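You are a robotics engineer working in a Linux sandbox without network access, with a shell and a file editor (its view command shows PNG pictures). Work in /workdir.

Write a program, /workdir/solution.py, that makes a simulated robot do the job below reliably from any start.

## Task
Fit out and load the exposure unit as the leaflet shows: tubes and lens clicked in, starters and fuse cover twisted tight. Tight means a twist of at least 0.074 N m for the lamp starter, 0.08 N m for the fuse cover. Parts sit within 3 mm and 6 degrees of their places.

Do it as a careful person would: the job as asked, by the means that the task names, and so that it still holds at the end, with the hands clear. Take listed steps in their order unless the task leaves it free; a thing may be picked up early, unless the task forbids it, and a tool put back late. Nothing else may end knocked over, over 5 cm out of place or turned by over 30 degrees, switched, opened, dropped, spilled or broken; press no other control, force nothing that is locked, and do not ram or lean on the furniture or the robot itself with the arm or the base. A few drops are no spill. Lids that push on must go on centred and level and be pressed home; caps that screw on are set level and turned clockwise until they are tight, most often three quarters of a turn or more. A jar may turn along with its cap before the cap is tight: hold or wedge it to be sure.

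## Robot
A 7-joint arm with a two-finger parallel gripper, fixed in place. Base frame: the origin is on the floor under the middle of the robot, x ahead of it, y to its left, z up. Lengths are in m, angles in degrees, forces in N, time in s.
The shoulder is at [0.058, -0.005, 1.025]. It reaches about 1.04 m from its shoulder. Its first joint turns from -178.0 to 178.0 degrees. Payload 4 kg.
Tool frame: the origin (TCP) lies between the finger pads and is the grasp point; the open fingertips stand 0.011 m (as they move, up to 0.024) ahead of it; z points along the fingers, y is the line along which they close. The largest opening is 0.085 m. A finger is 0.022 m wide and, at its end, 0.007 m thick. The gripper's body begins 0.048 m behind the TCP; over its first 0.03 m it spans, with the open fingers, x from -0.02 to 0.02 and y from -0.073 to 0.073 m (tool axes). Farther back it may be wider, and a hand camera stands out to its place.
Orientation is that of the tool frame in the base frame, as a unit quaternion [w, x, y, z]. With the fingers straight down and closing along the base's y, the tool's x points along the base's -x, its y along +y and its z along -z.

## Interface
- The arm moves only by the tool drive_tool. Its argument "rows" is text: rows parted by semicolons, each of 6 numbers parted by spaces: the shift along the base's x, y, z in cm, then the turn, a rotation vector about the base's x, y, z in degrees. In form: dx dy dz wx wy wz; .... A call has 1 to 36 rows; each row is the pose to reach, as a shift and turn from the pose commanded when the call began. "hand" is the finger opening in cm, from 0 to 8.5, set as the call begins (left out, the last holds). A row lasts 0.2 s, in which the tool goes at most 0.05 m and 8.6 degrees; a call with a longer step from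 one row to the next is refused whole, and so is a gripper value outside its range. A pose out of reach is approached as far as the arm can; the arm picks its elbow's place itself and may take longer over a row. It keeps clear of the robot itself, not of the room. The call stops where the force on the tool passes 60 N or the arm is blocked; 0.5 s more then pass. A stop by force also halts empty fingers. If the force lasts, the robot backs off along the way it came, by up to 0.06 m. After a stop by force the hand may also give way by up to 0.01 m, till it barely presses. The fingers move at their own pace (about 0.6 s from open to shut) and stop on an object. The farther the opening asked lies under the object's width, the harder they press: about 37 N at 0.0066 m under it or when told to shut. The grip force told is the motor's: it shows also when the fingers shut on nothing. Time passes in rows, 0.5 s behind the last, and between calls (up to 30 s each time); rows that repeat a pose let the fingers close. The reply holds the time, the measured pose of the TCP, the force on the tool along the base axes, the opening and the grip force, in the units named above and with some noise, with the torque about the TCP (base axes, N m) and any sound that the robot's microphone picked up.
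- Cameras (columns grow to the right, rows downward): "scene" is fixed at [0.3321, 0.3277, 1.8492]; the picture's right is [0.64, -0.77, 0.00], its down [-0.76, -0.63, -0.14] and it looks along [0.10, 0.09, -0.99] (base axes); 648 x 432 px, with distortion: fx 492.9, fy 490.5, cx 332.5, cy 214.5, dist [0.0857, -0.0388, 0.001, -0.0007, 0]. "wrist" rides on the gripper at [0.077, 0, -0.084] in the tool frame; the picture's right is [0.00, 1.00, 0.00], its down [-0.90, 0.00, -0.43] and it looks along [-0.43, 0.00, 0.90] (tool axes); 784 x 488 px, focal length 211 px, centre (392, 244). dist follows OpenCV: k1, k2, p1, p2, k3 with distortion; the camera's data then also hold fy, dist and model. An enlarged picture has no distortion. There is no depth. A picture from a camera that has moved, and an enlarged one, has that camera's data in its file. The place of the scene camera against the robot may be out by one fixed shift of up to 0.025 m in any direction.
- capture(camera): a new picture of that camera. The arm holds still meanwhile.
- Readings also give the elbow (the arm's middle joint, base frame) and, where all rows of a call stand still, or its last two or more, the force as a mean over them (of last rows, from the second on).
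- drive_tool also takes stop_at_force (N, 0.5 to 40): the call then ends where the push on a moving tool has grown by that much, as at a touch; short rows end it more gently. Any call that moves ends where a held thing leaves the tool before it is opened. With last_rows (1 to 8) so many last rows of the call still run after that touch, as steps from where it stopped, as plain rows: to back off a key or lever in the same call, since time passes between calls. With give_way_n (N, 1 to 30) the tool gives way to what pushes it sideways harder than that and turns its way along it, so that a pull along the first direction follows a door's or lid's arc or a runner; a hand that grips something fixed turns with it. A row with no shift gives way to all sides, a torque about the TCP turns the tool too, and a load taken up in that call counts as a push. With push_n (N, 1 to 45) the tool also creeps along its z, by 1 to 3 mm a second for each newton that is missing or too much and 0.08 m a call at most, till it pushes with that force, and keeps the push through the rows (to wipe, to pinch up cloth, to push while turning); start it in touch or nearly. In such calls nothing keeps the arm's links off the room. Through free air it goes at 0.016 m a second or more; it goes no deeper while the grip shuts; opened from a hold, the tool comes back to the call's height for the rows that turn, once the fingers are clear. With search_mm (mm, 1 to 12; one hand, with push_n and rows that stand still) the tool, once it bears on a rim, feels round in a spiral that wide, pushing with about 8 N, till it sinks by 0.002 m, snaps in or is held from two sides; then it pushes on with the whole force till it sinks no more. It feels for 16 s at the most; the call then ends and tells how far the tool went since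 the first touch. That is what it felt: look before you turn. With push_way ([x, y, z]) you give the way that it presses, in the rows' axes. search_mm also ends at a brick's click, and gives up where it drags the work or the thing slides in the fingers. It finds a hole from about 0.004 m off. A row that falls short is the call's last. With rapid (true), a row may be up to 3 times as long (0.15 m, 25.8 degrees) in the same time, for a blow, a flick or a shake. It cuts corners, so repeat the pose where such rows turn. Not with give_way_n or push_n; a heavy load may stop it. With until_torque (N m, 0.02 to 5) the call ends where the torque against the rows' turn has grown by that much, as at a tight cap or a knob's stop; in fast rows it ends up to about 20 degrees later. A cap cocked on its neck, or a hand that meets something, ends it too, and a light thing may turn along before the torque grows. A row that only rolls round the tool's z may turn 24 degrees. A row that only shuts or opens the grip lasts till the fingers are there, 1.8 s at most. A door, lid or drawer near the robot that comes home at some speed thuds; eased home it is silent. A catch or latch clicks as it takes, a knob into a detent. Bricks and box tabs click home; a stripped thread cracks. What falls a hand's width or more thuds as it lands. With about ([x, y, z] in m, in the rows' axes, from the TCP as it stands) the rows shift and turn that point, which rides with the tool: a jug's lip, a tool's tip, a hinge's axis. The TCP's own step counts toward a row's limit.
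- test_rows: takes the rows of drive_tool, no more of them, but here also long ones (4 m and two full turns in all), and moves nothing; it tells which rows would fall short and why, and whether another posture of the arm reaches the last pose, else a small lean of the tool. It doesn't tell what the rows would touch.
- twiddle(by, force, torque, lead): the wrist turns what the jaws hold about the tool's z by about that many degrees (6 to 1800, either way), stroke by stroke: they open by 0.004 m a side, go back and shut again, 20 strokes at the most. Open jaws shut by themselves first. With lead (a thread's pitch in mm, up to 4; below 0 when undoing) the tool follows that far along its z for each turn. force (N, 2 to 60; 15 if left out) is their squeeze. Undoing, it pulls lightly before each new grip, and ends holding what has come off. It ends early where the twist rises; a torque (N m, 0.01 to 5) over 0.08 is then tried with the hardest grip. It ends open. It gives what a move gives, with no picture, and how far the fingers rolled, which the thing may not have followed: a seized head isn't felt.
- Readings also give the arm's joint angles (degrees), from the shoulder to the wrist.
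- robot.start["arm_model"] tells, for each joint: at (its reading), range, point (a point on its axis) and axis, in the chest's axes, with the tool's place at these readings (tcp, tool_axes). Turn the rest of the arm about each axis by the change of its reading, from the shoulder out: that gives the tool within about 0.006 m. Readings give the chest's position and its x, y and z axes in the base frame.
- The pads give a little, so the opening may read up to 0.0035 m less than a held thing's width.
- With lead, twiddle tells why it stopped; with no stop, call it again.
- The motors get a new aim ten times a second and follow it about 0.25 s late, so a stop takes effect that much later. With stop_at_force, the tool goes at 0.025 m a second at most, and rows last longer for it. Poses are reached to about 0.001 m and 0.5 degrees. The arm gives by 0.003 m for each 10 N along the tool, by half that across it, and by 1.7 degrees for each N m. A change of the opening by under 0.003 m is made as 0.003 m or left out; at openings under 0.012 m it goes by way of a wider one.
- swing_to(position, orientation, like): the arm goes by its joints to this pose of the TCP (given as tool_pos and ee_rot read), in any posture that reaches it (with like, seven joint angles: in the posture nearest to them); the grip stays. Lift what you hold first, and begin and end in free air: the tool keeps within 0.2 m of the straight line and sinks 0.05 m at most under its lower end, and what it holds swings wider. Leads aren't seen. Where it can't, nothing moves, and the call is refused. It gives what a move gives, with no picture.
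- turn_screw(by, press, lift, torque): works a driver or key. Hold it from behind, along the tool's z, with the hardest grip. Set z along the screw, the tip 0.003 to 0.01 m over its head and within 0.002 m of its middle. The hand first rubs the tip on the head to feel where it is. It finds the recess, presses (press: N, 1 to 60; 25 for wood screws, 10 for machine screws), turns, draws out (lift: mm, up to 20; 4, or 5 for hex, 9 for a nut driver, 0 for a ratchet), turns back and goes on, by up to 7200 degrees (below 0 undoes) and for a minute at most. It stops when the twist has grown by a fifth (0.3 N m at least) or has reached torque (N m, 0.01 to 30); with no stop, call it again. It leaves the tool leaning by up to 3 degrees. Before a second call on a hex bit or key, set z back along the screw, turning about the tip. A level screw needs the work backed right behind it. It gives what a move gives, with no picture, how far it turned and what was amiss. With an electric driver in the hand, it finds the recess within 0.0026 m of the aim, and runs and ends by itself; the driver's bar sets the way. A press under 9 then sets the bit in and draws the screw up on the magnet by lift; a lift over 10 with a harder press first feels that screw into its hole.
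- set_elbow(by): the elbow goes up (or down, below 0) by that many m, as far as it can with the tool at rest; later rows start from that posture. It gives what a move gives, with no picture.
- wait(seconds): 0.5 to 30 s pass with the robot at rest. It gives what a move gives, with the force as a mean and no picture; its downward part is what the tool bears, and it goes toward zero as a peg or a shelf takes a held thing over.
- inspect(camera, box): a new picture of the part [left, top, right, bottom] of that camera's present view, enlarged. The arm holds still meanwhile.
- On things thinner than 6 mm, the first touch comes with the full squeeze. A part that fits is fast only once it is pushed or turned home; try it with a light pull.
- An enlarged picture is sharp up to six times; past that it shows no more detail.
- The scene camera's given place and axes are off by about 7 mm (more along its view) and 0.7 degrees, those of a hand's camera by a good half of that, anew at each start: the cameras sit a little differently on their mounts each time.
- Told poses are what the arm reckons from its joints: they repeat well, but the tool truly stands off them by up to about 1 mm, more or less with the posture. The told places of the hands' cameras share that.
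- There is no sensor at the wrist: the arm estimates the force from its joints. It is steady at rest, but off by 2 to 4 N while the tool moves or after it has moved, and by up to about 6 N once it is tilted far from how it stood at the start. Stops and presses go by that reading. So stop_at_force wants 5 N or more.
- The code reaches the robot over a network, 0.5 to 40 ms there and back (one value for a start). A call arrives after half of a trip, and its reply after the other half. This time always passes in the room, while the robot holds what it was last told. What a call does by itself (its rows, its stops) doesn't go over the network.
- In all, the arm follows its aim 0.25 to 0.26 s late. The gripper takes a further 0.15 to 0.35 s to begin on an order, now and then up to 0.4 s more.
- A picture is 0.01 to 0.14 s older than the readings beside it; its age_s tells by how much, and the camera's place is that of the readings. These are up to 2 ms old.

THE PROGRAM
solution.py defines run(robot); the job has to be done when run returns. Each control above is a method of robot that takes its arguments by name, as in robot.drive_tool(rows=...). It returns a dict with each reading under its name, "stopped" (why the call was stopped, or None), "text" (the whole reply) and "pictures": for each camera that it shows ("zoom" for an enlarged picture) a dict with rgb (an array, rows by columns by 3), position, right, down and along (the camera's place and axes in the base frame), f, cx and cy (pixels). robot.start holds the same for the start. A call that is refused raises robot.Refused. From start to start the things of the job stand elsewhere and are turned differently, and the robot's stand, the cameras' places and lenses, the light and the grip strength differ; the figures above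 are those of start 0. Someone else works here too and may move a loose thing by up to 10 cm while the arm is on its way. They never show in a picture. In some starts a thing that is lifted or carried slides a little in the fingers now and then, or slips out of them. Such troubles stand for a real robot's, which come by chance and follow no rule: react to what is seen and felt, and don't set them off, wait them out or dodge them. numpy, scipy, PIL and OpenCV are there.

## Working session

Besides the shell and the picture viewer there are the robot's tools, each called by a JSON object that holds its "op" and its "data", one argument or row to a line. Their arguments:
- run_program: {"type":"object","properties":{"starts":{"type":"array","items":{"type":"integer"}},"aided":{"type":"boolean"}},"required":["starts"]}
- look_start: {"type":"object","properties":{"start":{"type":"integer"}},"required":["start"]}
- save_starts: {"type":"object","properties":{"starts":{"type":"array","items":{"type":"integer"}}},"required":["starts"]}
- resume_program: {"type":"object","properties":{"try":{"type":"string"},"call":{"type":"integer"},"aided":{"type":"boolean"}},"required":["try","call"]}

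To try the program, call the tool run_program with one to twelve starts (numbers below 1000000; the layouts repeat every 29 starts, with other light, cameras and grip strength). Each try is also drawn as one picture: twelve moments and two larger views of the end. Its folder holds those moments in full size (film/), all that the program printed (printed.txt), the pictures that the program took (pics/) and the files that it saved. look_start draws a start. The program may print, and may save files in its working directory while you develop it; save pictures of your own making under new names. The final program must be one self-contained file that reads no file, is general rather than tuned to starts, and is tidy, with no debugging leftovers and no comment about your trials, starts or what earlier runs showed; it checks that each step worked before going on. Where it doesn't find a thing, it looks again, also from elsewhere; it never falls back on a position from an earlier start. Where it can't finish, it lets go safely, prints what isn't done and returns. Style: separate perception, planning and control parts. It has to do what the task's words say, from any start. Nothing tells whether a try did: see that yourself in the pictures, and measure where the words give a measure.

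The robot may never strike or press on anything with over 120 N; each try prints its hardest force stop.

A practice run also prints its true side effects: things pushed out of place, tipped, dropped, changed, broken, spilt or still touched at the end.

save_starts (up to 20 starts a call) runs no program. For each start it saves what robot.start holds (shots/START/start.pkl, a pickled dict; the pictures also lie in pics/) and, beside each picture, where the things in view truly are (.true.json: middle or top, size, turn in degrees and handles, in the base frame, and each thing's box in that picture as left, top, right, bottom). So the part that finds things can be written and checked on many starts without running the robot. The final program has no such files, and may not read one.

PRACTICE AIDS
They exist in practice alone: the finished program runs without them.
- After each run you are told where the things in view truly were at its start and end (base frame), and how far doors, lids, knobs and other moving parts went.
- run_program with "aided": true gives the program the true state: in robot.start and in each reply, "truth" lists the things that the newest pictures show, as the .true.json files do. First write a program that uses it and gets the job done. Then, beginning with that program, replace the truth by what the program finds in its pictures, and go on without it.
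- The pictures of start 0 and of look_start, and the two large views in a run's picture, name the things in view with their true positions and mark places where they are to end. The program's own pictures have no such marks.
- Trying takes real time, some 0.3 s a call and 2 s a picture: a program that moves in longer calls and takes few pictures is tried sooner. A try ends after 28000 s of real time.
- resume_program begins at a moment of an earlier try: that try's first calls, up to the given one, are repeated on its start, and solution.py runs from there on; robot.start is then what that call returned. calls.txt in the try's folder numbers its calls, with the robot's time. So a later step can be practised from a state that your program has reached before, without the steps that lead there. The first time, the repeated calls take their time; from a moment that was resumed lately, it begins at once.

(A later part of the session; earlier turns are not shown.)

```bash
cd /workdir; cat src/c_perception.py
```

```text
# =====================================================================================
# Perception
# =====================================================================================

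LIKELY, SURE = 0.45, 0.72


class View:
    """One picture and the camera that took it. fingers: the solids of the hand that may show in it."""

    def __init__(self, rgb, focal, centre, camera, fingers=(), tint=np.zeros(3)):
        self.rgb, self.f, self.centre = np.asarray(rgb, np.float32), focal, np.array(centre)
        self.camera, self.fingers, self.tint = camera, list(fingers), tint
        smooth = cv2.GaussianBlur(self.rgb, (0, 0), 0.8)
        level = cv2.GaussianBlur(self.rgb, (0, 0), 3) + 20
        self.slopes = [cv2.Sobel(smooth, -1, dx, 1 - dx, scale=1 / 8) / level for dx in (1, 0)]
        self.grain = max(float(np.median(length(self.slopes[0][::4, ::4]))), 0.004)

    @staticmethod
    def of(picture, mount=np.eye(4), fingers=(), tint=np.zeros(3)):
        rgb, focal, centre = picture['rgb'], picture['f'], (picture['cx'], picture['cy'])
        if 'dist' in picture:
            lens = np.array([[focal, 0, centre[0]], [0, picture.get('fy', focal), centre[1]], [0, 0, 1]])
            plain = np.array([[focal, 0, centre[0]], [0, focal, centre[1]], [0, 0, 1]])
            rgb = cv2.undistort(np.ascontiguousarray(rgb), lens, np.array(picture['dist'], float), None, plain)
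        told = frame(picture['right'], picture['down'], picture['along'], np.array(picture['position']) * 1000)
        return View(rgb, focal, centre, told @ mount, fingers, tint)

    def window(self, point, radius, pixel):
        """The neighbourhood of a point, resampled to pixels of the given size."""
        zoom, half = 1 / (pixel * self.scale(point)), int(radius / pixel)
        corner = self.project(point) * zoom - half
        source = cv2.GaussianBlur(self.rgb, (0, 0), max(0.4 / zoom, 0.3))
        rgb = cv2.warpAffine(source, np.c_[np.eye(2) * zoom, -corner], (2 * half + 1,) * 2,
                             borderMode=cv2.BORDER_REPLICATE)
        return View(rgb, self.f * zoom, self.centre * zoom - corner, self.camera, self.fingers, self.tint)

    def colours(self, points):
        columns, rows = np.clip(np.rint(self.project(points)), 0, np.array(self.rgb.shape[1::-1]) - 1).astype(int).T
        return self.rgb[rows, columns]

    @property
    def eye(self):
        return place(self.camera)

    def project(self, points):
        p = (points - self.eye) @ self.camera[:3, :3]
        return p[..., :2] * (self.f / np.maximum(p[..., 2:], 1)) + self.centre

    def scale(self, points):
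        """Pixels per mm at the points."""
        return self.f / np.maximum((points - self.eye) @ self.camera[:3, 2], 1)

    def frames(self, points, border=3):
        pixels = self.project(points)
        return ((pixels > border) & (pixels < np.array(self.rgb.shape[1::-1]) - 1 - border)).all(-1)

    def shows(self, points, blockers=(), border=3):
        """Which of the points (one row each) are in the picture and not covered."""
        seen = self.frames(points, border)
        seen[seen] = ~hidden(self.eye, points[seen], self.fingers + list(blockers))
        return seen


def sample(image, pixels):
    """Image values at a two-dimensional array of pixel positions."""
    return cv2.remap(image, pixels.astype(np.float32), None, cv2.INTER_LINEAR, borderMode=cv2.BORDER_CONSTANT)


def hues(rgb):
    logs = np.log(rgb + 8)
    return np.stack([logs[..., 0] - logs[..., 1], logs[..., 2] - logs[..., 1], logs.mean(-1)], -1)


def paintedness(rgb, tint):
    """For each paint, how much more a colour looks like it than like the bench."""
    miss = ((hues(rgb) - tint).astype(np.float32)[..., None, :] - PAINTS[:, :3]) / PAINTS[:, 3:]
    likeness = np.exp(-0.5 * (miss * miss).sum(-1))
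    backdrop = likeness[..., [BLUE, PLY, BAIZE]]
    rival = backdrop.sum(-1, keepdims=True) + 0.05 + likeness
    rival[..., [BLUE, PLY, BAIZE]] -= backdrop
    return likeness / rival


def tint_of(views, bench):
    """The light's colour and the camera's gain, from the blue of the control panel."""
    points = apply(bench, grid(spaced(112, 200, 4), spaced(-98, 98, 4), [PANEL]))
    colours = np.vstack([view.colours(points)[view.shows(points)] for view in views])
    return np.median(hues(colours), 0) - PAINTS[BLUE, :3]


class Probe:
    """The picture's edges found across a shape's outline, within a reach."""

    def __init__(self, view, shape, pose, reach, blockers=()):
        points, tangents = shape.outline(pose, view.eye)
        seen = view.shows(points, blockers)
        self.points = points[seen]
        self.count = len(self.points)
        if not self.count:
            return
        pixels = view.project(self.points)
        along = view.project(self.points + tangents[seen]) - pixels
        self.weight, along = np.minimum(length(along) / 8, 1), normed(along)
        across = along[:, ::-1] * [-1, 1]
        scale = view.scale(self.points)
        self.reach = np.clip(reach * np.median(scale), 2.5, 90)
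        offsets = np.arange(-np.ceil(self.reach) - 2, np.ceil(self.reach) + 2.5)
        strip = pixels[:, None] + across[:, None] * offsets[:, None]
        gx, gy = (sum(sample(slope, strip + along[:, None] * k) for k in (-2, 0, 2)) / 3 for slope in view.slopes)
        strength = length(gx * across[:, None, :1] + gy * across[:, None, 1:])
        sideways = length(gx * along[:, None, :1] + gy * along[:, None, 1:])[:, 1:-1]
        before, here, after = strength[:, :-2], strength[:, 1:-1], strength[:, 2:]
        is_peak = (here >= before) & (here > after) & (here > 2.5 * view.grain) & (here > 1.8 * sideways)
        self.offsets = offsets[1:-1] + is_peak * 0.5 * (before - after) / np.minimum(before - 2 * here + after, -1e-6)
        self.peaks = is_peak * here / (here + 8 * view.grain)
        depthward = -((pixels - view.centre) * across).sum(1) / view.f
        self.slope = np.column_stack([across, depthward]) @ view.camera[:3, :3].T * scale[:, None]

    def motion(self, about):
        """Pixels across the outline per mm and degree that the shape moves."""
        return np.hstack([self.slope, np.radians(np.cross(self.points - about, self.slope))])

    def match(self, expected, width):
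        """The best edge near each expected offset, and the trust that it deserves."""
        miss = (self.offsets - expected[:, None]) / width
        best = (self.peaks * np.exp(-0.5 * miss ** 2)).argmax(1)
        rows = np.arange(self.count)
        return self.offsets[rows, best], self.peaks[rows, best] / (1 + 2 * miss[rows, best] ** 2) ** 2

    def tally(self, expected, width):
        """For each row of expected offsets, how much of the outline lies near an edge."""
        columns = self.peaks.shape[1]
        nearby = cv2.dilate(self.peaks.astype(np.float32), np.ones((1, 2 * int(width) + 1)))
        nearby = cv2.GaussianBlur(nearby, (0, 1), max(width / 2, 0.5)) * self.weight[:, None].astype(np.float32)
        index = np.clip(np.rint(expected + (columns - 1) / 2), 0, columns - 1).astype(np.int32)
        return nearby.ravel()[index + np.arange(self.count, dtype=np.int32) * columns].sum(1)


def search(shape, pose, views, steps, grain, blockers=()):
    """The pose, out of small steps from the given one, whose outline best lies on edges. grain: their spacing."""
    reach = length(steps[:, :3]).max() + np.radians(length(steps[:, 3:]).max()) * shape.radius + grain
    score = np.zeros(len(steps))
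    for view in views:
        probe = Probe(view, shape, pose, reach, blockers)
        if probe.count:
            expected = steps.astype(np.float32) @ probe.motion(place(pose)).T.astype(np.float32)
            score += probe.tally(expected, 0.5 * grain * np.median(view.scale(probe.points)))
    return stepped(pose, steps[score.argmax()])


def solve(probes, jacobians, stiffness, pull):
    """The parameter step that best lays the outlines on edges; the prior is stiffness @ step = pull."""
    step = np.zeros(stiffness.shape[1])
    for share in np.geomspace(1, 0.25, 10):
        A, b = stiffness.T @ stiffness, stiffness.T @ pull
        for probe, J in zip(probes, jacobians):
            offsets, trust = probe.match(J @ step, max(probe.reach * share, 1))
            weighted = J.T * (trust * probe.weight)
            A, b = A + weighted @ J, b + weighted @ offsets
        step = np.linalg.solve(A, b)
    return step


def refine(shape, pose, views, spread, reach, blockers=(), pivot=None):
    """Fits a shape's pose to the edges in the views. spread: how far off it may be along and about the pivot's axes."""
    pivot, lever = shift(place(pose)) if pivot is None else pivot, np.eye(6)
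    lever[:3, 3:] = np.radians(np.cross(np.eye(3), place(pivot) - place(pose))).T
    stiffness = np.kron(np.eye(2), pivot[:3, :3].T) @ lever / np.array(spread)[:, None]
    start = pose
    for each in (reach, reach / 2, min(reach / 4, 0.8)):
        probes = [p for p in (Probe(view, shape, pose, each, blockers) for view in views) if p.count]
        pose = stepped(pose, solve(probes, [p.motion(place(pose)) for p in probes], stiffness,
                                   stiffness @ step_between(pose, start)))
    return pose


def support(shape, pose, views, blockers=()):
    """The share of a shape's outline that lies on edges, and how many pixels of outline are seen."""
    found = total = 0
    for view in views:
        probe = Probe(view, shape, pose, 0.5, blockers)
        if probe.count:
            found += (probe.weight * np.minimum(2 * probe.match(np.zeros(probe.count), probe.reach)[1], 1)).sum()
            total += probe.weight.sum()
    return found / max(total, 1e-6), total * 8


def locate_unit(bench, views, reach, blockers=()):
    """The bench's pose as the views have it, up to a reach from the given one."""
    for span, grain in ((reach, max(reach / 6, 1)), (2, 0.7)):
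        across = spaced(-span, span, grain)
        steps = grid(across, across, across[::2], [0], [0], across[::2] / 4)
        bench = search(UNIT, bench, views, steps, grain, blockers)
    spread = 0.7 if len(views) == 1 else 0.01
    return refine(UNIT, bench, views, (3, 3, 3, spread, spread, 1), 1.5, blockers)


def track_unit(bench, views, blockers):
    """The unit's pose after it may have been nudged along the board."""
    fits = []
    for span in (0, 6, 25):
        across = spaced(-span, span, max(span / 8, 1))
        start = search(UNIT, bench, views, grid(across, across, [0], [0], [0], across / 3), max(span / 8, 1), blockers)
        found = refine(UNIT, start, views, (2, 2, 0.7, 0.1, 0.1, 0.7), 2 + span / 10, blockers)
        fits.append((support(UNIT, found, views, blockers)[0] - 0.08 * (span > 0), found))
    return stepped(bench, step_between(bench, max(fits, key=lambda fit: fit[0])[1]) * [1, 1, 0, 0, 0, 1])


def adjust(bench, views, sightings):
    """Fits the bench's pose and the wrist camera's mount to each view's own sighting. Returns both."""
    spread = np.r_[20, 20, 20, 0.01, 0.01, 5, 6, 6, 6, 1, 1, 1, np.tile([0.25] * 3 + [0.03] * 3, len(views))]
    probes = [Probe(view, UNIT, seen, 0.5) for view, seen in zip(views, sightings)]
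    matches = [probe.match(np.zeros(probe.count), 1.5) for probe in probes]
    mount = np.eye(4)
    for _ in range(3):
        A, b = np.diag(spread ** -2), np.zeros(len(spread))
        b[6:12] = step_between(mount, np.eye(4)) / spread[6:12] ** 2
        for k, (view, seen, probe, (offsets, trust)) in enumerate(zip(views, sightings, probes, matches)):
            J = np.zeros((probe.count, len(spread)))
            J[:, :6] = probe.motion(place(seen))
            J[:, 6:12] = J[:, 12 + 6 * k:18 + 6 * k] = -probe.motion(view.eye) @ np.kron(np.eye(2), view.camera[:3, :3])
            expected = view.camera @ inverse(view.camera @ mount) @ bench
            weighted = J.T * (trust * probe.weight)
            A, b = A + weighted @ J, b + weighted @ (offsets - J[:, :6] @ step_between(seen, expected))
        step = np.linalg.solve(A, b)
        bench, mount = stepped(bench, step[:6]), stepped(mount, step[6:12])
    return bench, mount


def calibration(bench, views):
    """The bench's exact pose, the error of the wrist camera's mount and how well they fit views all round the unit."""
    starts = [shift(offset) @ bench for offset in [0 * Z, *grid(*[[-13, 13]] * 3)]]
    sightings = [max((locate_unit(start, [view], 12) for start in starts), key=lambda fit: support(UNIT, fit, [view]))
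                 for view in views]
    for _ in range(2):
        supports = np.array([support(UNIT, seen, [view])[0] for seen, view in zip(sightings, views)])
        good = np.flatnonzero(supports >= 0.8 * np.median(supports))
        bench, mount = adjust(bench, [views[k] for k in good], [sightings[k] for k in good])
        expected = [view.camera @ inverse(view.camera @ mount) @ bench for view in views]
        sightings = [locate_unit(pose, [view], 2) for pose, view in zip(expected, views)]
    return bench, mount, np.median([support(UNIT, pose, [view])[0] for pose, view in zip(expected, views)])


def resemblance(shape, pose, views, blockers=()):
    """From 0 to 1, how well the views show the shape at this pose, by its edges and its paints."""
    painted, area = np.zeros(len(PAINTS)), np.zeros(len(PAINTS))
    for view in views:
        points, areas, paints = shape.skin(pose, view.eye)
        seen = view.shows(points, blockers)
        if seen.any():
            likeness = paintedness(view.colours(points[seen]), view.tint)[np.arange(seen.sum()), paints[seen]]
            painted += np.bincount(paints[seen], likeness * areas[seen], len(PAINTS))
            area += np.bincount(paints[seen], areas[seen], len(PAINTS))
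    if area.sum() < 60:
        return 0.0
    weight = np.sqrt(area) * np.where(np.arange(len(PAINTS)) == METAL, 0.3, 1)
    paint = weight @ (painted / np.maximum(area, 1e-6)) / weight.sum()
    return support(shape, pose, views, blockers)[0] * min(0.25 + paint * 1.25, 1)


def spill(kind, pose, views):
    """How much the surroundings of a supposed part have its paints too, as they do on a cloth or a label."""
    solids, likenesses = moved(kind.shape.solids, pose), [np.zeros(1)]
    halo = np.vstack([solid.grown(4).shell(kind.shape.radius / 4) for solid in solids])
    for view in views:
        beside = view.frames(halo) & ~hidden(view.eye, 2 * halo - view.eye, [solid.grown(1.5) for solid in solids])
        likenesses.append(paintedness(view.colours(halo[beside]), view.tint)[:, kind.keys].max(1))
    return np.concatenate(likenesses).mean()


def paint_map(kind, points, views, fixtures, known, beyond):
    """How much of the kind's key paints shows at each point, leaving out known things up to so far beyond it."""
    total, count = np.zeros(len(points)), np.zeros(len(points))
    for view in views:
        seen = np.flatnonzero(view.frames(points))
        likeness = paintedness(view.colours(points[seen]), view.tint)[:, kind.keys].sum(1)
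        clear, painted = np.ones(len(seen), bool), points[seen[likeness > 0.1]]
        clear[likeness > 0.1] = (view.shows(painted, fixtures)
                                 & ~hidden(view.eye, painted + beyond * normed(painted - view.eye), known))
        total[seen] += likeness * clear
        count[seen] += clear
    return total / np.maximum(count, 1)


def seeds(kind, bench, views, fixtures, others, region, anywhere, piled):
    """Bench points near which the kind's key paints show, the likeliest first."""
    cell = 2 if kind.shape.radius < 25 else 4
    size = int((2 if kind.square else 1.4) * kind.radius / cell) | 1
    margin = kind.radius * (1 if kind.square else 4)
    xs, ys = (np.arange(low - margin, high + margin, cell) for low, high in region)
    floor = grid(xs, ys, [0.0])
    floor[:, 2] = ground(floor, piled)
    points, scores = floor + Z * np.array(kind.levels)[:, None, None], []
    known = [solid.grown(2) for thing in others for solid in thing.solids]
    for layer in points:
        score = paint_map(kind, apply(bench, layer), views, fixtures, known, 0 if anywhere else 60)
        score = cv2.blur(np.float32(score * ((floor[:, 2] <= 0) | anywhere)).reshape(len(xs), -1), (size, size))
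        score = (cv2.blur(score, (size // 5 | 1,) * 2) if kind.square
                 else cv2.morphologyEx(score, cv2.MORPH_TOPHAT, np.ones((4 * size + 1,) * 2)))
        scores.append(score.ravel() * inside(region, floor))
    points, scores = points.reshape(-1, 3), np.ravel(scores)
    for _ in range(2 * kind.count + 10 + 15 * anywhere):
        best = scores.argmax()
        if scores[best] < 0.1:
            return
        yield points[best]
        scores[length(points[:, :2] - points[best, :2]) < max(kind.radius * 1.5, 14, kind.half * 0.5)] = 0


def evidence(window):
    """Per pixel: the likeness to each paint, then the edge strength in eight directions."""
    gx, gy = window.slopes
    edges = [length(gx * np.cos(a) + gy * np.sin(a)) for a in np.arange(8, dtype=np.float32) * np.pi / 8]
    edges = [np.maximum(a - b, 0) / (a + 0.06) for a, b in zip(edges, edges[4:] + edges[:4])]
    return np.dstack([paintedness(window.rgb, window.tint), cv2.dilate(np.dstack(edges), np.ones((2, 2)))])


def guesses(kind, bench, seed, views, blockers, askew, piled, count=3):
    """The resting poses at a bench point that best fit the views."""
    pixel = float(np.clip(kind.shape.radius / 30, 0.6, 2))
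    span = 66 if kind is TUBE else 14 + 0.4 * kind.radius
    offsets = grid(*[spaced(-span, span, min(2.5 * pixel, 3))] * 2, [0.0])
    centre = apply(bench, seed)
    windows = [view.window(centre, kind.shape.radius + 1.2 * span + 12, pixel) for view in views]
    maps, ranked = [evidence(window) for window in windows], []
    for turn in resting_turns(kind, askew):
        near = offsets if kind.square else offsets[kind.shape.solids[0].distance(offsets @ turn[:3, :3]) < 9]
        spots, body = near + seed * [1, 1, 0], apply(turn, kind.shape.patches[:40, :3]) * [0.8, 0.8, 1]
        lowest = apply(turn, kind.shape.edges[:, :3])[:, 2].min()
        spots[:, 2] = (ground(spots[:, None] + body, piled) - body[:, 2]).max(1) + body[:, 2].min() - lowest + kind.perch
        pose, score, weight = bench @ shift(seed) @ turn, np.zeros(len(spots)), 1e-6
        for view, window, layers in zip(views, windows, maps):
            outline, tangents = kind.shape.outline(pose, view.eye)
            skin, areas, paints = kind.shape.skin(pose, view.eye)
            along = window.project(outline + tangents) - window.project(outline)
            directions = np.rint(np.arctan2(along[:, 1], along[:, 0]) * 8 / np.pi + 4).astype(int) % 8
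            a, b = evenly(length(along), 60), evenly(areas / np.sqrt(np.bincount(paints, areas)[paints]), 60)
            points, layer = np.vstack([outline[a], skin[b]]), np.r_[directions[a] + len(PAINTS), paints[b]]
            seen = view.shows(points, blockers)
            moves = window.project(apply(bench, spots)) - window.project(centre)
            strides = np.array([1, len(layers)]) * layers.shape[2]
            index = np.rint(window.project(points[seen])).astype(int) @ strides + layer[seen]
            score += layers.take(index + (np.rint(moves).astype(int) @ strides)[:, None], mode='clip').sum(1)
            weight += 0.7 * seen.sum() + 0.3 * len(seen)
        ranked.append((score.max() / weight, bench @ shift(spots[score.argmax()]) @ turn))
    ranked.sort(key=lambda entry: -entry[0])
    DEBUG(kind,seed,ranked[:3]) #DBG
    return [pose for score, pose in ranked[:count] if score > max(0.88 * ranked[0][0], 0.25)]


def evenly(weights, count):
    """Indices of so many samples, spread by weight."""
    return np.searchsorted(np.cumsum(weights), (np.arange(count) + 0.5) / count * weights.sum())


def settle(kind, bench, pose):
    """The pose exactly level and on the ground, if the part is about so; else None."""
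    axis = pose[:3, 2]
    ideal = np.sign(axis[2]) * Z if abs(axis[2]) > 0.7 else normed(axis * [1, 1, 0])
    local = inverse(bench) @ aligning(axis, ideal, place(pose)) @ pose
    rise = ground(place(local)) + (kind.half + kind.perch if abs(axis[2]) > 0.7 else kind.radius - 0.2) - local[2, 3]
    if angle(axis, ideal) < 120 / kind.shape.radius and abs(rise) < 2.5:
        return bench @ shift(rise * Z) @ local
    return None


def rivals(kind, pose, views, blockers):
    """Other poses near a fitted one at which a part's outline may lie on edges as well."""
    if kind.square and resemblance(kind.shape, pose, views, blockers) < SURE:
        steps = grid(*[spaced(-2, 2, 1)] * 3, *[spaced(-1.5, 1.5, 0.75)] * 2, [-0.6, 0, 0.6])
        for grain in (4, 2):
            pose = search(kind.shape, pose, views, steps * grain, grain, blockers)
        return [pose]
    return [pose @ T for T in {COVER: [spin(Z * 15)], TUBE: [shift(Z * a) for a in (-4, 4, -12, 12)]}.get(kind, [])]


def pin_down(kind, bench, pose, views, blockers, spread=4.0):
    """Fits a part from a rough pose. Returns the pose and its resemblance."""
    twist = np.degrees(spread / kind.shape.radius)
    pose = refine(kind.shape, pose, views, [spread] * 3 + [twist] * 3, spread, blockers)
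    others = rivals(kind, pose, views, blockers)
    if others:
        pose = max((refine(kind.shape, each, views, (2, 2, 2, 5, 5, 10), 1.5, blockers) for each in [pose] + others),
                   key=lambda each: resemblance(kind.shape, each, views, blockers))
    score, level = resemblance(kind.shape, pose, views, blockers), settle(kind, bench, pose)
    if level is not None:
        level = refine(kind.shape, level, views, (2, 2, 0.05, 0.03, 0.03, twist), 1.2, blockers)
        level_score = resemblance(kind.shape, level, views, blockers)
        if level_score > score - 0.04:
            return level, level_score
    return pose, score


def agreement(shape, pose, view, blockers):
    """How well one view bears out a part that is expected there; its paints count for less than in a search."""
    return (resemblance(shape, pose, [view], blockers) + support(shape, pose, [view], blockers)[0]) / 2


def presence(thing, views, blockers):
    """How well a thing shows in close views, each of which may be a little off."""
    shape, scores = thing.kind.shape, [0.0]
    for view in views:
        pose = refine(shape, thing.pose, [view], (0.3, 0.3, 0.3, 0.3, 0.3, 1), 1.5, blockers)
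        scores.append(resemblance(shape, pose, [view], blockers))
    return max(thing.score, np.mean(sorted(scores)[-2:]))


def follow_up(kind, pose, view, blockers):
    """Fits a part that may have crept a little along the ground. Returns the pose and a score."""
    found = max((refine(kind.shape, pose @ spin(Z * a), [view], (3, 3, 0.2, 0.3, 0.3, 1), 3, blockers)
                 for a in ((0, -10, 10) if kind is COVER else (0,))),
                key=lambda each: support(kind.shape, each, [view], blockers)[0])
    sight = normed(place(pose) - view.eye)
    vague = (place(found) - place(pose)) @ sight * (abs(sight[2]) < 0.4)
    return shift(-vague * sight) @ found, agreement(kind.shape, found, view, blockers)


def in_hand(kind, pose, tool, opening, view, blockers):
    """Fits a part between the fingers, where it may sag, slide or swing. Returns the pose and a score.

    The pad looks squashed in the grip, and turns about its pin instead of swinging.
    """
    twist, pads = min(np.degrees(2 / kind.shape.radius), 3), tool @ shift(15 * Z)
    sags = spaced(-5, 5, 0.5) if kind in (GLASS, SCREEN) else [0]
    down = normed(np.cross(tool[:3, 1], np.cross(tool[:3, 1], Z)))
    slides = [down * far + np.cross(tool[:3, 1], down) * off for far, off in grid(*[spaced(-15, 15, 1.5)] * 2)
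              if far >= 0 and abs(off) <= 3 + 0.7 * far * (not kind.square)]

    def fit(look, swing=None):
        hinge = pose[:3, 2] if kind is PAD else tool[:3, 1]
        has_slid, start = swing is not None, spin(hinge * (swing or 0), place(pads)) @ pose
        shape = kind.shape.squeezed(tool[:3, 1] @ start[:3, :3], look) if kind is PAD else kind.shape
        steps = [step_between(start, spin(tool[:3, 0] * sag, place(pads)) @ start) for sag in sags]
        steps = np.array([step + np.r_[slide, 0, 0, 0] for step in steps for slide in slides] if has_slid else steps)
        play = 2 if has_slid else 0.1 if kind.square else 1
        sway = twist if kind in (TUBE, GLASS, SCREEN) else 0.02 if kind is PAD else 1 if has_slid else 0.4
        found = refine(shape, search(shape, start, [view], steps, 1.5, blockers), [view],
                       (play, min(play, 0.7), play, sway / 2, 2 * sway, twist), 2.5, blockers, pads)
        score = agreement(shape, found, view, blockers)
        return score - (0.1 if kind.square else 0.06) * has_slid, score, found

    looks = opening / (2 * PIN) + spaced(-0.01, 0.03, 0.01) if kind is PAD else [1]
    fits = [fit(look) for look in looks]
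    for swing in np.array([0, 1, -1, 2, -2, 3, -3, 4, -4]) * 3 * twist:
        if max(each[0] for each in fits) < SURE + 0.04:
            fits += [fit(look, swing) for look in looks[::2]]
    _, score, found = max(fits, key=lambda each: each[0])
    sight = normed(place(pose) - view.eye)
    vague = np.clip((place(found) - place(pose)) @ sight, -1.5, 1.5) * (not kind.square)
    return shift(-vague * sight) @ found, score


def seat_seen(seat, world, views):
    """The pose of a seat as the views have it: on the unit or, for a weight, on the pad's pin."""
    if seat.kind is RING:
        pad = next(thing for thing in world.things if thing.kind is PAD)
        pose = refine(PAD.shape, pad.pose, views, (1, 1, 0.05, 0.05, 0.05, 1), 2.5, world.parts(pad))
        return shift((place(pose) - place(world.bench)) * [1, 1, 0]) @ world.bench @ seat.pose
    if seat.kind.square:
        return world.bench @ seat.pose
    return refine(UNIT, world.bench, views, (0.5, 0.5, 0.5, 0.05, 0.05, 0.1), 1.5, world.parts()) @ seat.pose


def outline_of(kind, pose, margin):
    """Points that a picture must take in to show a part and a margin round it."""
    return np.vstack([solid.grown(margin).shell(25) for solid in moved(kind.shape.solids, pose)])


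def best_views(views, point, blockers, count=3):
    seeing = [view for view in views if view.shows(point[None], blockers, 6)[0]]
    return sorted(seeing, key=lambda view: -view.scale(point) * normed(view.eye - point)[2] ** 2)[:count]


def detect(kind, wanted, bench, views, fixtures, others, region, anywhere=False):
    """Up to so many parts of a kind in a region of the bench; with anywhere, also on the unit and on other things."""
    found, blockers = [], fixtures + [solid for thing in others for solid in thing.solids]
    piled = [solid.moved(inverse(bench)) for thing in others if thing.seat and thing.kind.square
             for solid in thing.solids]
    for seed in seeds(kind, bench, views, fixtures, others, region, anywhere, piled):
        point = apply(bench, seed)
        near = best_views(views, point, blockers)
        if not near or any(gap(point[None], thing.solids) < 6 for thing in found if thing.score > SURE):
            continue
        fits = [pin_down(kind, bench, pose, near, blockers)
                for pose in guesses(kind, bench, seed, near, blockers, anywhere, piled)]
        DEBUG(kind,seed,[f[::-1] for f in fits]) #DBG
        if fits:
            pose, score = max(fits, key=lambda fit: fit[1])
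            found = distinct(found + [Thing(kind, pose, score * (1 - spill(kind, pose, near) ** 1.5))], others)
        if sum(thing.score > SURE for thing in found) >= wanted:
            break
    return found[:wanted]


def distinct(candidates, others):
    """The convincing candidates that don't take the room of a better one or of another thing."""
    kept = []
    for thing in sorted(candidates, key=lambda each: -each.score):
        core = np.vstack([solid.grown(-3).shell(8) for solid in thing.solids])
        if thing.score > LIKELY and gap(core, [s for other in kept + others for s in other.solids]) > 0:
            kept.append(thing)
    return kept


def rough_bench(views, centre, span, headings, cell):
    """The bench pose, level with a point and round it, at which a blue case best lies on a yellow board."""
    half = int(530 / cell)
    pattern = grid(*[np.arange(-half, half + 1) * cell] * 2, [0.0])
    axis = np.arange(-int(span / cell) - half, int(span / cell) + half + 1) * cell
    layers, ranked = [], []
    for level in (PANEL, 0):
        points = centre + grid(axis, axis, [level])
        total, count = np.zeros(len(points)), np.zeros(len(points))
        for view in views:
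            seen = view.frames(points)
            red, blue, _ = (hues(view.colours(points[seen])) - np.median(hues(view.rgb[::8, ::8]), (0, 1))).T
            total[seen] += np.clip(blue - red, -0.25, 0.25)
            count[seen] += 1
        layers.append((total / np.maximum(count, 1)).reshape(len(axis), -1).astype(np.float32))
    for turn in headings:
        surface = ground(apply(spin(-Z * turn), pattern)).reshape(2 * half + 1, -1)
        case, board = (np.float32(surface == level) for level in (PANEL, 0))
        score = (cv2.matchTemplate(layers[0], case / case.sum(), cv2.TM_CCORR)
                 - cv2.matchTemplate(layers[1], board / board.sum(), cv2.TM_CCORR))
        at = axis[half + np.array(np.unravel_index(score.argmax(), score.shape))]
        ranked.append((score.max(), shift(centre + np.r_[at, 0]) @ spin(Z * turn)))
    return max(ranked, key=lambda entry: entry[0])[1]


def sight_bench(bench, views):
    """The bench's pose from wide wrist views, some cm and degrees from the given one, and how well it fits."""
    headings = heading(bench[:3, 0]) + np.arange(-8, 9, 1.5)
    fits = [locate_unit(rough_bench(views, place(bench) + Z * rise, 120, headings, 5), views, 12)
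            for rise in range(-48, 49, 16)]
    supports = [support(UNIT, fit, views)[0] for fit in fits]
    return fits[np.argmax(supports)], max(supports)
```

```bash
cd /workdir; cat src/e_control.py
```

```text
# =====================================================================================
# Control
# =====================================================================================

WORK_AREA = ((-560, 660), (-250, 135))
SURVEYS = [(290, False), (215, False), (250, True), (340, True)]
TOUCH, LIGHT_PULL, GRIPPED_PUSH, HARDEST_PUSH = 6, 10, 18, 45


class Failure(Exception):
    """A step could not be done."""


class Setback(Failure):
    """Something did not go as planned; the step can be tried again."""


class Arm:
    """The robot's arm and hand, in mm. aim is the pose last commanded, tool the pose last measured."""

    def __init__(self, robot):
        self.robot, self.clicked = robot, False
        self.read(robot.start)

    def read(self, reply):
        self.tool = shift(np.array(reply['tool_pos']) * 1000)
        self.tool[:3, :3] = Rotation.from_quat(np.roll(reply['ee_rot'], -1)).as_matrix()
        self.aim, self.joints, self.opening = self.tool, np.array(reply['joint angles']), reply['gripper_width'] * 1000
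        self.force, self.torque = np.array(reply['wrist_force']), np.array(reply['wrist_torque'])
        self.stopped = reply['stopped']
        for sound in re.findall('snap|click|pop', str(reply.get('heard') or '')):
            self.clicked = sound != 'pop'
        LOG(self, reply) #DBG

    def follow(self, poses, opening=None, **options):
        """Drives through the poses. Tells whether it came to their end."""
        if opening is not None:
            options['hand'] = float(np.clip(opening / 10, 0, 8.5))
        for first in range(0, len(poses), 36):
            batch = poses[first:first + 36]
            steps = [step_between(self.aim, pose) * np.repeat([0.1, 1], 3) for pose in batch]
            rows = '; '.join(' '.join(f'{value:.3f}' for value in step) for step in steps)
            reply = self.robot.drive_tool(rows=rows, **options)
            self.read(reply)
            if self.stopped or 'out of reach' in reply['text']:
                return False
            self.aim = batch[-1]
        return True

    def slide(self, goal, pace=10, **options):
        return self.follow(straight(self.aim, goal, pace, 0.8 * min(pace, 10)), **options)

    def set_hand(self, opening):
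        self.follow([self.aim], opening)

    def miss(self, goal):
        step = step_between(self.tool, goal)
        return max(length(step[:3]), length(step[3:]) * 1.5)

    def settle_at(self, goal):
        """Takes out what is left of the way to a pose in free air."""
        for _ in range(2):
            if 1.5 < self.miss(goal) < 25:
                self.aim = self.tool
                self.slide(goal)
        return self.miss(goal) < 3

    def push(self, forces):
        """Presses down with one force after another until something clicks, then lifts off."""
        for force in forces:
            if self.clicked or not self.follow([self.aim] * 8, push_n=force, push_way=[0, 0, -1]):
                break
        NOTE('pressed', self.clicked, self.force) #DBG
        self.slide(shift(Z * (25 + max(self.force[2], 0))) @ self.aim)
        self.aim = self.tool

    def swing(self, joints):
        goal = tool_at(joints)
        self.read(self.robot.swing_to(position=(place(goal) / 1000).tolist(), like=joints.tolist(),
                                      orientation=np.roll(Rotation.from_matrix(goal[:3, :3]).as_quat(), 1).tolist()))

    def raise_elbow(self):
        self.read(self.robot.set_elbow(by=0.3))

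    def feel(self, goal, force=TOUCH, pace=3):
        """Goes slowly toward a pose until something holds the tool up. Returns how far it still is."""
        way, start = normed(place(goal) - place(self.tool)), self.force
        for _ in range(5):
            before = self.tool
            if self.slide(goal, pace, stop_at_force=force) or (place(self.tool) - place(before)) @ way < 1.5:
                break
            if (place(goal) - place(self.tool)) @ way < 1 or length(self.force - start) > 2 * force:
                break
        return (place(goal) - place(self.tool)) @ way


class Carrier:
    """Takes the hand, and what it holds, about the bench."""

    def __init__(self, robot):
        self.robot, self.arm, self.world = robot, Arm(robot), None
        self.held = self.grip = None

    def cloud(self, opening=None):
        """Points on the hand and on what it holds."""
        clouds = [hand_cloud(width) for width in {self.arm.opening, opening or self.arm.opening}]
        if self.held:
            clouds += [solid.shell(9) for solid in moved(self.held.kind.shape.solids, inverse(self.grip))]
        return np.vstack(clouds)

    def travel(self, goal, opening=None):
        arm = self.arm
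        for again in (False, True):
            is_far = length((place(goal) - place(arm.tool))[:2]) > 50
            obstacles = self.world.obstacles(self.held) + [self.world.canopy] * bool(is_far)
            poses = route(arm.aim, arm.joints[6], goal, self.cloud(opening), obstacles, 28 if self.held else 42)
            arm.follow(poses, opening)
            stopped = arm.stopped
            self.check_grip()
            if stopped:
                raise Setback(f'the arm was stopped on its way ({stopped})')
            is_wrist_flipped = arm.joints[5] < 0
            if (again or not is_wrist_flipped) and arm.settle_at(goal):
                return
            if not again:
                self.reset_posture()
        raise Setback('the arm does not get there')

    def rise(self):
        """Lifts the hand high over the bench."""
        self.arm.slide(eased(shift(Z * max(self.world.bench[2, 3] + 290 - self.arm.aim[2, 3], 0)) @ self.arm.aim), 25)

    def reset_posture(self):
        """Lifts the hand and goes by the joints into the posture that the planner reckons with."""
        arm = self.arm
        arm.slide(shift(25 * Z) @ arm.aim @ spin(Z * (arm.joints[6] - np.clip(arm.joints[6], -145, 145))))
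        self.rise()
        for joints in way_to_plain_posture(arm.joints):
            with contextlib.suppress(self.robot.Refused):
                arm.swing(joints)
        NOTE('posture reset', arm.joints) #DBG

    def check_grip(self):
        if self.held:
            self.held.pose = self.arm.tool @ inverse(self.grip)
            if self.arm.opening < GRIPS[self.held.kind].width - 4.5:
                self.world.forget(self.held)
                self.held = None
                raise Setback('the part has slipped out of the fingers')


class Scout(Carrier):
    """Takes the wrist camera about and keeps what is known of the world up to date."""

    def __init__(self, robot):
        super().__init__(robot)
        self.wide = View.of(robot.start['pictures']['wrist'])
        self.rig = inverse(self.arm.tool) @ self.wide.camera
        self.mount, self.tint = np.eye(4), np.zeros(3)

    def photograph(self, points):
        """An enlarged wrist picture that takes in the points."""
        self.wide.camera = self.arm.tool @ self.rig @ self.mount
        full = np.array(self.wide.rgb.shape[1::-1])
        pixels = np.clip(self.wide.project(points), 0, full)
        size = full * np.clip((np.ptp(pixels, axis=0) / full).max(), 1 / 6, 0.99)
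        corner = np.clip((pixels.min(0) + pixels.max(0) - size) / 2, 0, full - size - 0.01)
        reply = self.robot.inspect(camera='wrist', box=[*corner.tolist(), *(corner + size).tolist()])
        hand = moved(finger_solids(self.arm.opening) + HAND_BODY[:2], self.arm.tool)
        SHOT(self, reply) #DBG
        return View.of(reply['pictures']['zoom'], self.mount, [solid.grown(1) for solid in hand], self.tint)

    def look(self, target, eye, points, facing=None):
        """Takes the camera to about an eye point and photographs the points round a target. Returns a list of views."""
        obstacles = self.world.obstacles() + [self.world.canopy]
        tool = viewpoint(target, eye, self.rig @ self.mount, self.arm.tool, obstacles, self.cloud(85), facing)
        if tool is None:
            return []
        self.travel(tool, 85)
        if abs(self.arm.joints[2]) > 35:
            self.arm.raise_elbow()
        return [self.photograph(points)]

    def find_bench(self):
        """Finds the unit roughly in the scene picture, then makes sure of it with the wrist camera."""
        picture = self.robot.start['pictures']['scene']
        self.arm.raise_elbow()
        for turn in (40, -80, 120):
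            bench = rough_bench([View.of(picture)], Z * (SHOULDER[2] - 275), 1000, np.arange(0, 360, 4), 10)
            self.world = World(bench)
            middle, corners = apply(bench, [50, -40, 20]), apply(bench, grid([-330, 430], [-220, 130], [0]))
            views = [view for x in (-60, 160) for view in self.look(middle, apply(bench, [x, -160, 400]), corners)]
            self.world.bench, fit = sight_bench(bench, views) if views else (bench, 0)
            NOTE('bench', self.world.bench, fit) #DBG
            if fit > 0.38:
                return
            self.arm.slide(shift(30 * Z) @ spin(Z * turn, SHOULDER) @ self.arm.aim, 40)
            picture = self.robot.capture(camera='scene')['pictures']['scene']
        raise Setback('the exposure unit was not found')

    def calibrate(self):
        """Looks at the unit from all round, for its exact pose, the camera's mount and the light's colour."""
        bench, views = self.world.bench, []
        target, corners = apply(bench, [55, 0, PANEL]), apply(bench, grid([-120, 222], [-120, 120], [0, PANEL]))
        outward = heading(target - SHOULDER)
        for side, slope, roll in ((0, 12, -110), (-60, 32, -100), (0, 40, 0), (0, 12, 0), (60, 32, 100), (0, 12, 110)):
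            eye = target + 270 * (spin(Z * (outward + side)) @ spin(Y * -slope))[:3, 2]
            views += self.look(target, eye, corners, outward + roll)
        if len(views) < 4:
            raise Setback('the unit cannot be looked at from all round')
        self.world.bench, mount, fit = calibration(bench, views)
        for view in views:
            view.camera = view.camera @ mount
        self.mount, self.tint = self.mount @ mount, tint_of(views, self.world.bench)
        if fit < 0.52:
            raise Setback('the pictures of the unit do not agree')
        NOTE('calibrated', self.world.bench, step_between(np.eye(4), mount), [support(UNIT, self.world.bench, [view])[0] for view in views]) #DBG

    def check_unit(self):
        """Looks at the unit past the empty hand, and follows it if it has been moved. Returns the views.

        Under the stack, too little of it shows to tell a small nudge.
        """
        world = self.world
        middle = apply(world.bench, [50, 0, PANEL])
        corners = apply(world.bench, grid([-170, 270], [-170, 170], [PANEL]))
        views = [view for x in (-10, 110) for view in self.look(middle, apply(world.bench, [x, -90, 310]), corners)]
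        fits = [track_unit(world.bench, views, world.parts())]
        if views and support(UNIT, fits[0], views, world.parts())[0] < 0.4:
            found = sight_bench(world.bench, views)[0]
            fits.append(track_unit(shift(Z * (world.bench[2, 3] - found[2, 3])) @ found, views, world.parts()))
        found = max(fits, key=lambda fit: support(UNIT, fit, views, world.parts())[0])
        NOTE('unit checked', step_between(world.bench, found)[[0, 1, 5]], support(UNIT, found, views, world.parts())[0], len(fits)) #DBG
        if not world.stack() or length(step_between(world.bench, found) * [1, 1, 1, 0, 0, 2]) > 5:
            world.shift_bench(found)
        return views

    def check_stack(self):
        """Looks over what lies on the unit. A part that is out of place counts as loose again, as does all on it."""
        world, views, is_sound = self.world, self.check_unit(), True
        if not views:
            raise Setback('the unit cannot be looked at')
        for thing in world.stack():
            blockers = world.blockers(thing)
            thing.pose = refine(thing.kind.shape, thing.pose, views, (2, 2, 0.05, 0.02, 0.02, 1), 3.5, blockers)
            is_there = support(thing.kind.shape, thing.pose, views, blockers)[0] > 0.4
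            NOTE('stack', Thing(thing.kind, thing.pose, support(thing.kind.shape, thing.pose, views, blockers)[0]), thing.seat.miss(world.bench, thing.pose)) #DBG
            if not (is_sound and is_there and thing.seat.miss(world.bench, thing.pose) < 1):
                thing.seat, is_sound = None, False

    def scan(self, region, height):
        """Pictures that cover a region of the bench."""
        bench, views = self.world.bench, []
        half = np.array([0.56, 0.5]) * height
        xs, ys = (spaced(min(low + h, (low + high) / 2), max(high - h, (low + high) / 2), 2 * h + 10)
                  for (low, high), h in zip(region, half * [0.7, 0.65]))
        xs = xs[::-1] if apply(inverse(bench), place(self.arm.tool))[0] > xs.mean() else xs
        for y in ys:
            for x in xs:
                corners = apply(bench, grid(x + half[0] * np.r_[-1, 1], y + half[1] * np.r_[-1, 1], [0, 30]))
                target, eye = apply(bench, [[x, y, 0], [x, y - 40, height]])
                views += self.look(target, eye, corners, heading(bench[:3, 1]))
            xs = xs[::-1]
        return views

    def survey(self, region, height, anywhere):
        """Looks over a region and renews what is known of the loose parts in it."""
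        world, views = self.world, self.scan(region, height)
        for thing in world.loose():
            near = best_views(views, place(thing.pose), world.blockers(thing))
            if near and inside(region, world.local(place(thing.pose))):
                thing.pose, thing.score = pin_down(thing.kind, world.bench, thing.pose, near, world.blockers(thing))
                if thing.score < SURE:
                    world.forget(thing)
        for kind in KINDS:
            if world.missing(kind):
                world.things += detect(kind, world.missing(kind), world.bench, views, world.fixtures,
                                       world.things + world.phantoms(kind), region, anywhere)
        NOTE('survey', self) #DBG

    def survey_round(self, point):
        region = [(max(at - 170, low), min(at + 170, high))
                  for at, (low, high) in zip(self.world.local(point), WORK_AREA)]
        self.survey(region, 290, True)

    def take_stock(self):
        """Looks over the whole bench, and again from other heights while parts are missing."""
        for height, anywhere in SURVEYS[:3]:
            if any(map(self.world.missing, KINDS)):
                self.survey(WORK_AREA, height, anywhere)

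    def search(self, kind):
        """Looks for a part where one was last seen, then everywhere, from one height after another."""
        world = self.world
        for point in [place(thing.pose) for thing in world.forgotten if thing.kind is kind][-1:]:
            self.survey_round(point)
        for height, anywhere in SURVEYS:
            if not world.loose(kind):
                self.survey(WORK_AREA, height, anywhere)

    def close_views(self, kind, centre):
        """Pictures from three sides of a place where such a part may be."""
        distance, outward, views = 175 + kind.shape.radius, heading(centre - SHOULDER), []
        for side in (0, 120, -120):
            eye = centre + distance * (spin(Z * (outward + side)) @ spin(Y * -24))[:3, 2]
            views += self.look(centre, eye, ball(centre, kind.shape.radius + 25), outward)
        return views

    def scrutinise(self, thing):
        """Looks closely at where a thing may be and corrects its pose. Tells whether it is there."""
        world, kind, centre = self.world, thing.kind, place(thing.pose)
        views, size = self.close_views(kind, centre), kind.shape.radius + 25
        region = [(at - size, at + size) for at in world.local(centre)[:2]]
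        found = detect(kind, 1, world.bench, views, world.fixtures, world.others(thing), region, True)
        found.append(Thing(kind, *pin_down(kind, world.bench, thing.pose, views, world.blockers(thing))))
        best = max(found, key=lambda each: each.score)
        NOTE('examined', thing, found, presence(best, views, world.blockers(thing))) #DBG
        is_there = presence(best, views, world.blockers(thing)) > LIKELY + 0.05
        if is_there:
            thing.pose, thing.score = best.pose, best.score
        return is_there

    def examine(self, thing):
        if not self.scrutinise(thing):
            self.world.forget(thing, doubted=True)
            raise Setback(f'the {thing.kind.name} is not where it was seen')

    def look_into(self, seat):
        """Looks whether a part that went astray has come to rest in its seat or close by."""
        world = self.world
        thing = Thing(seat.kind, shift(Z * seat.stroke / 2) @ world.bench @ seat.pose)
        if self.scrutinise(thing) and (seat.holds(world.bench, thing.pose) or distinct([thing], world.things)):
            world.things.append(thing)
```

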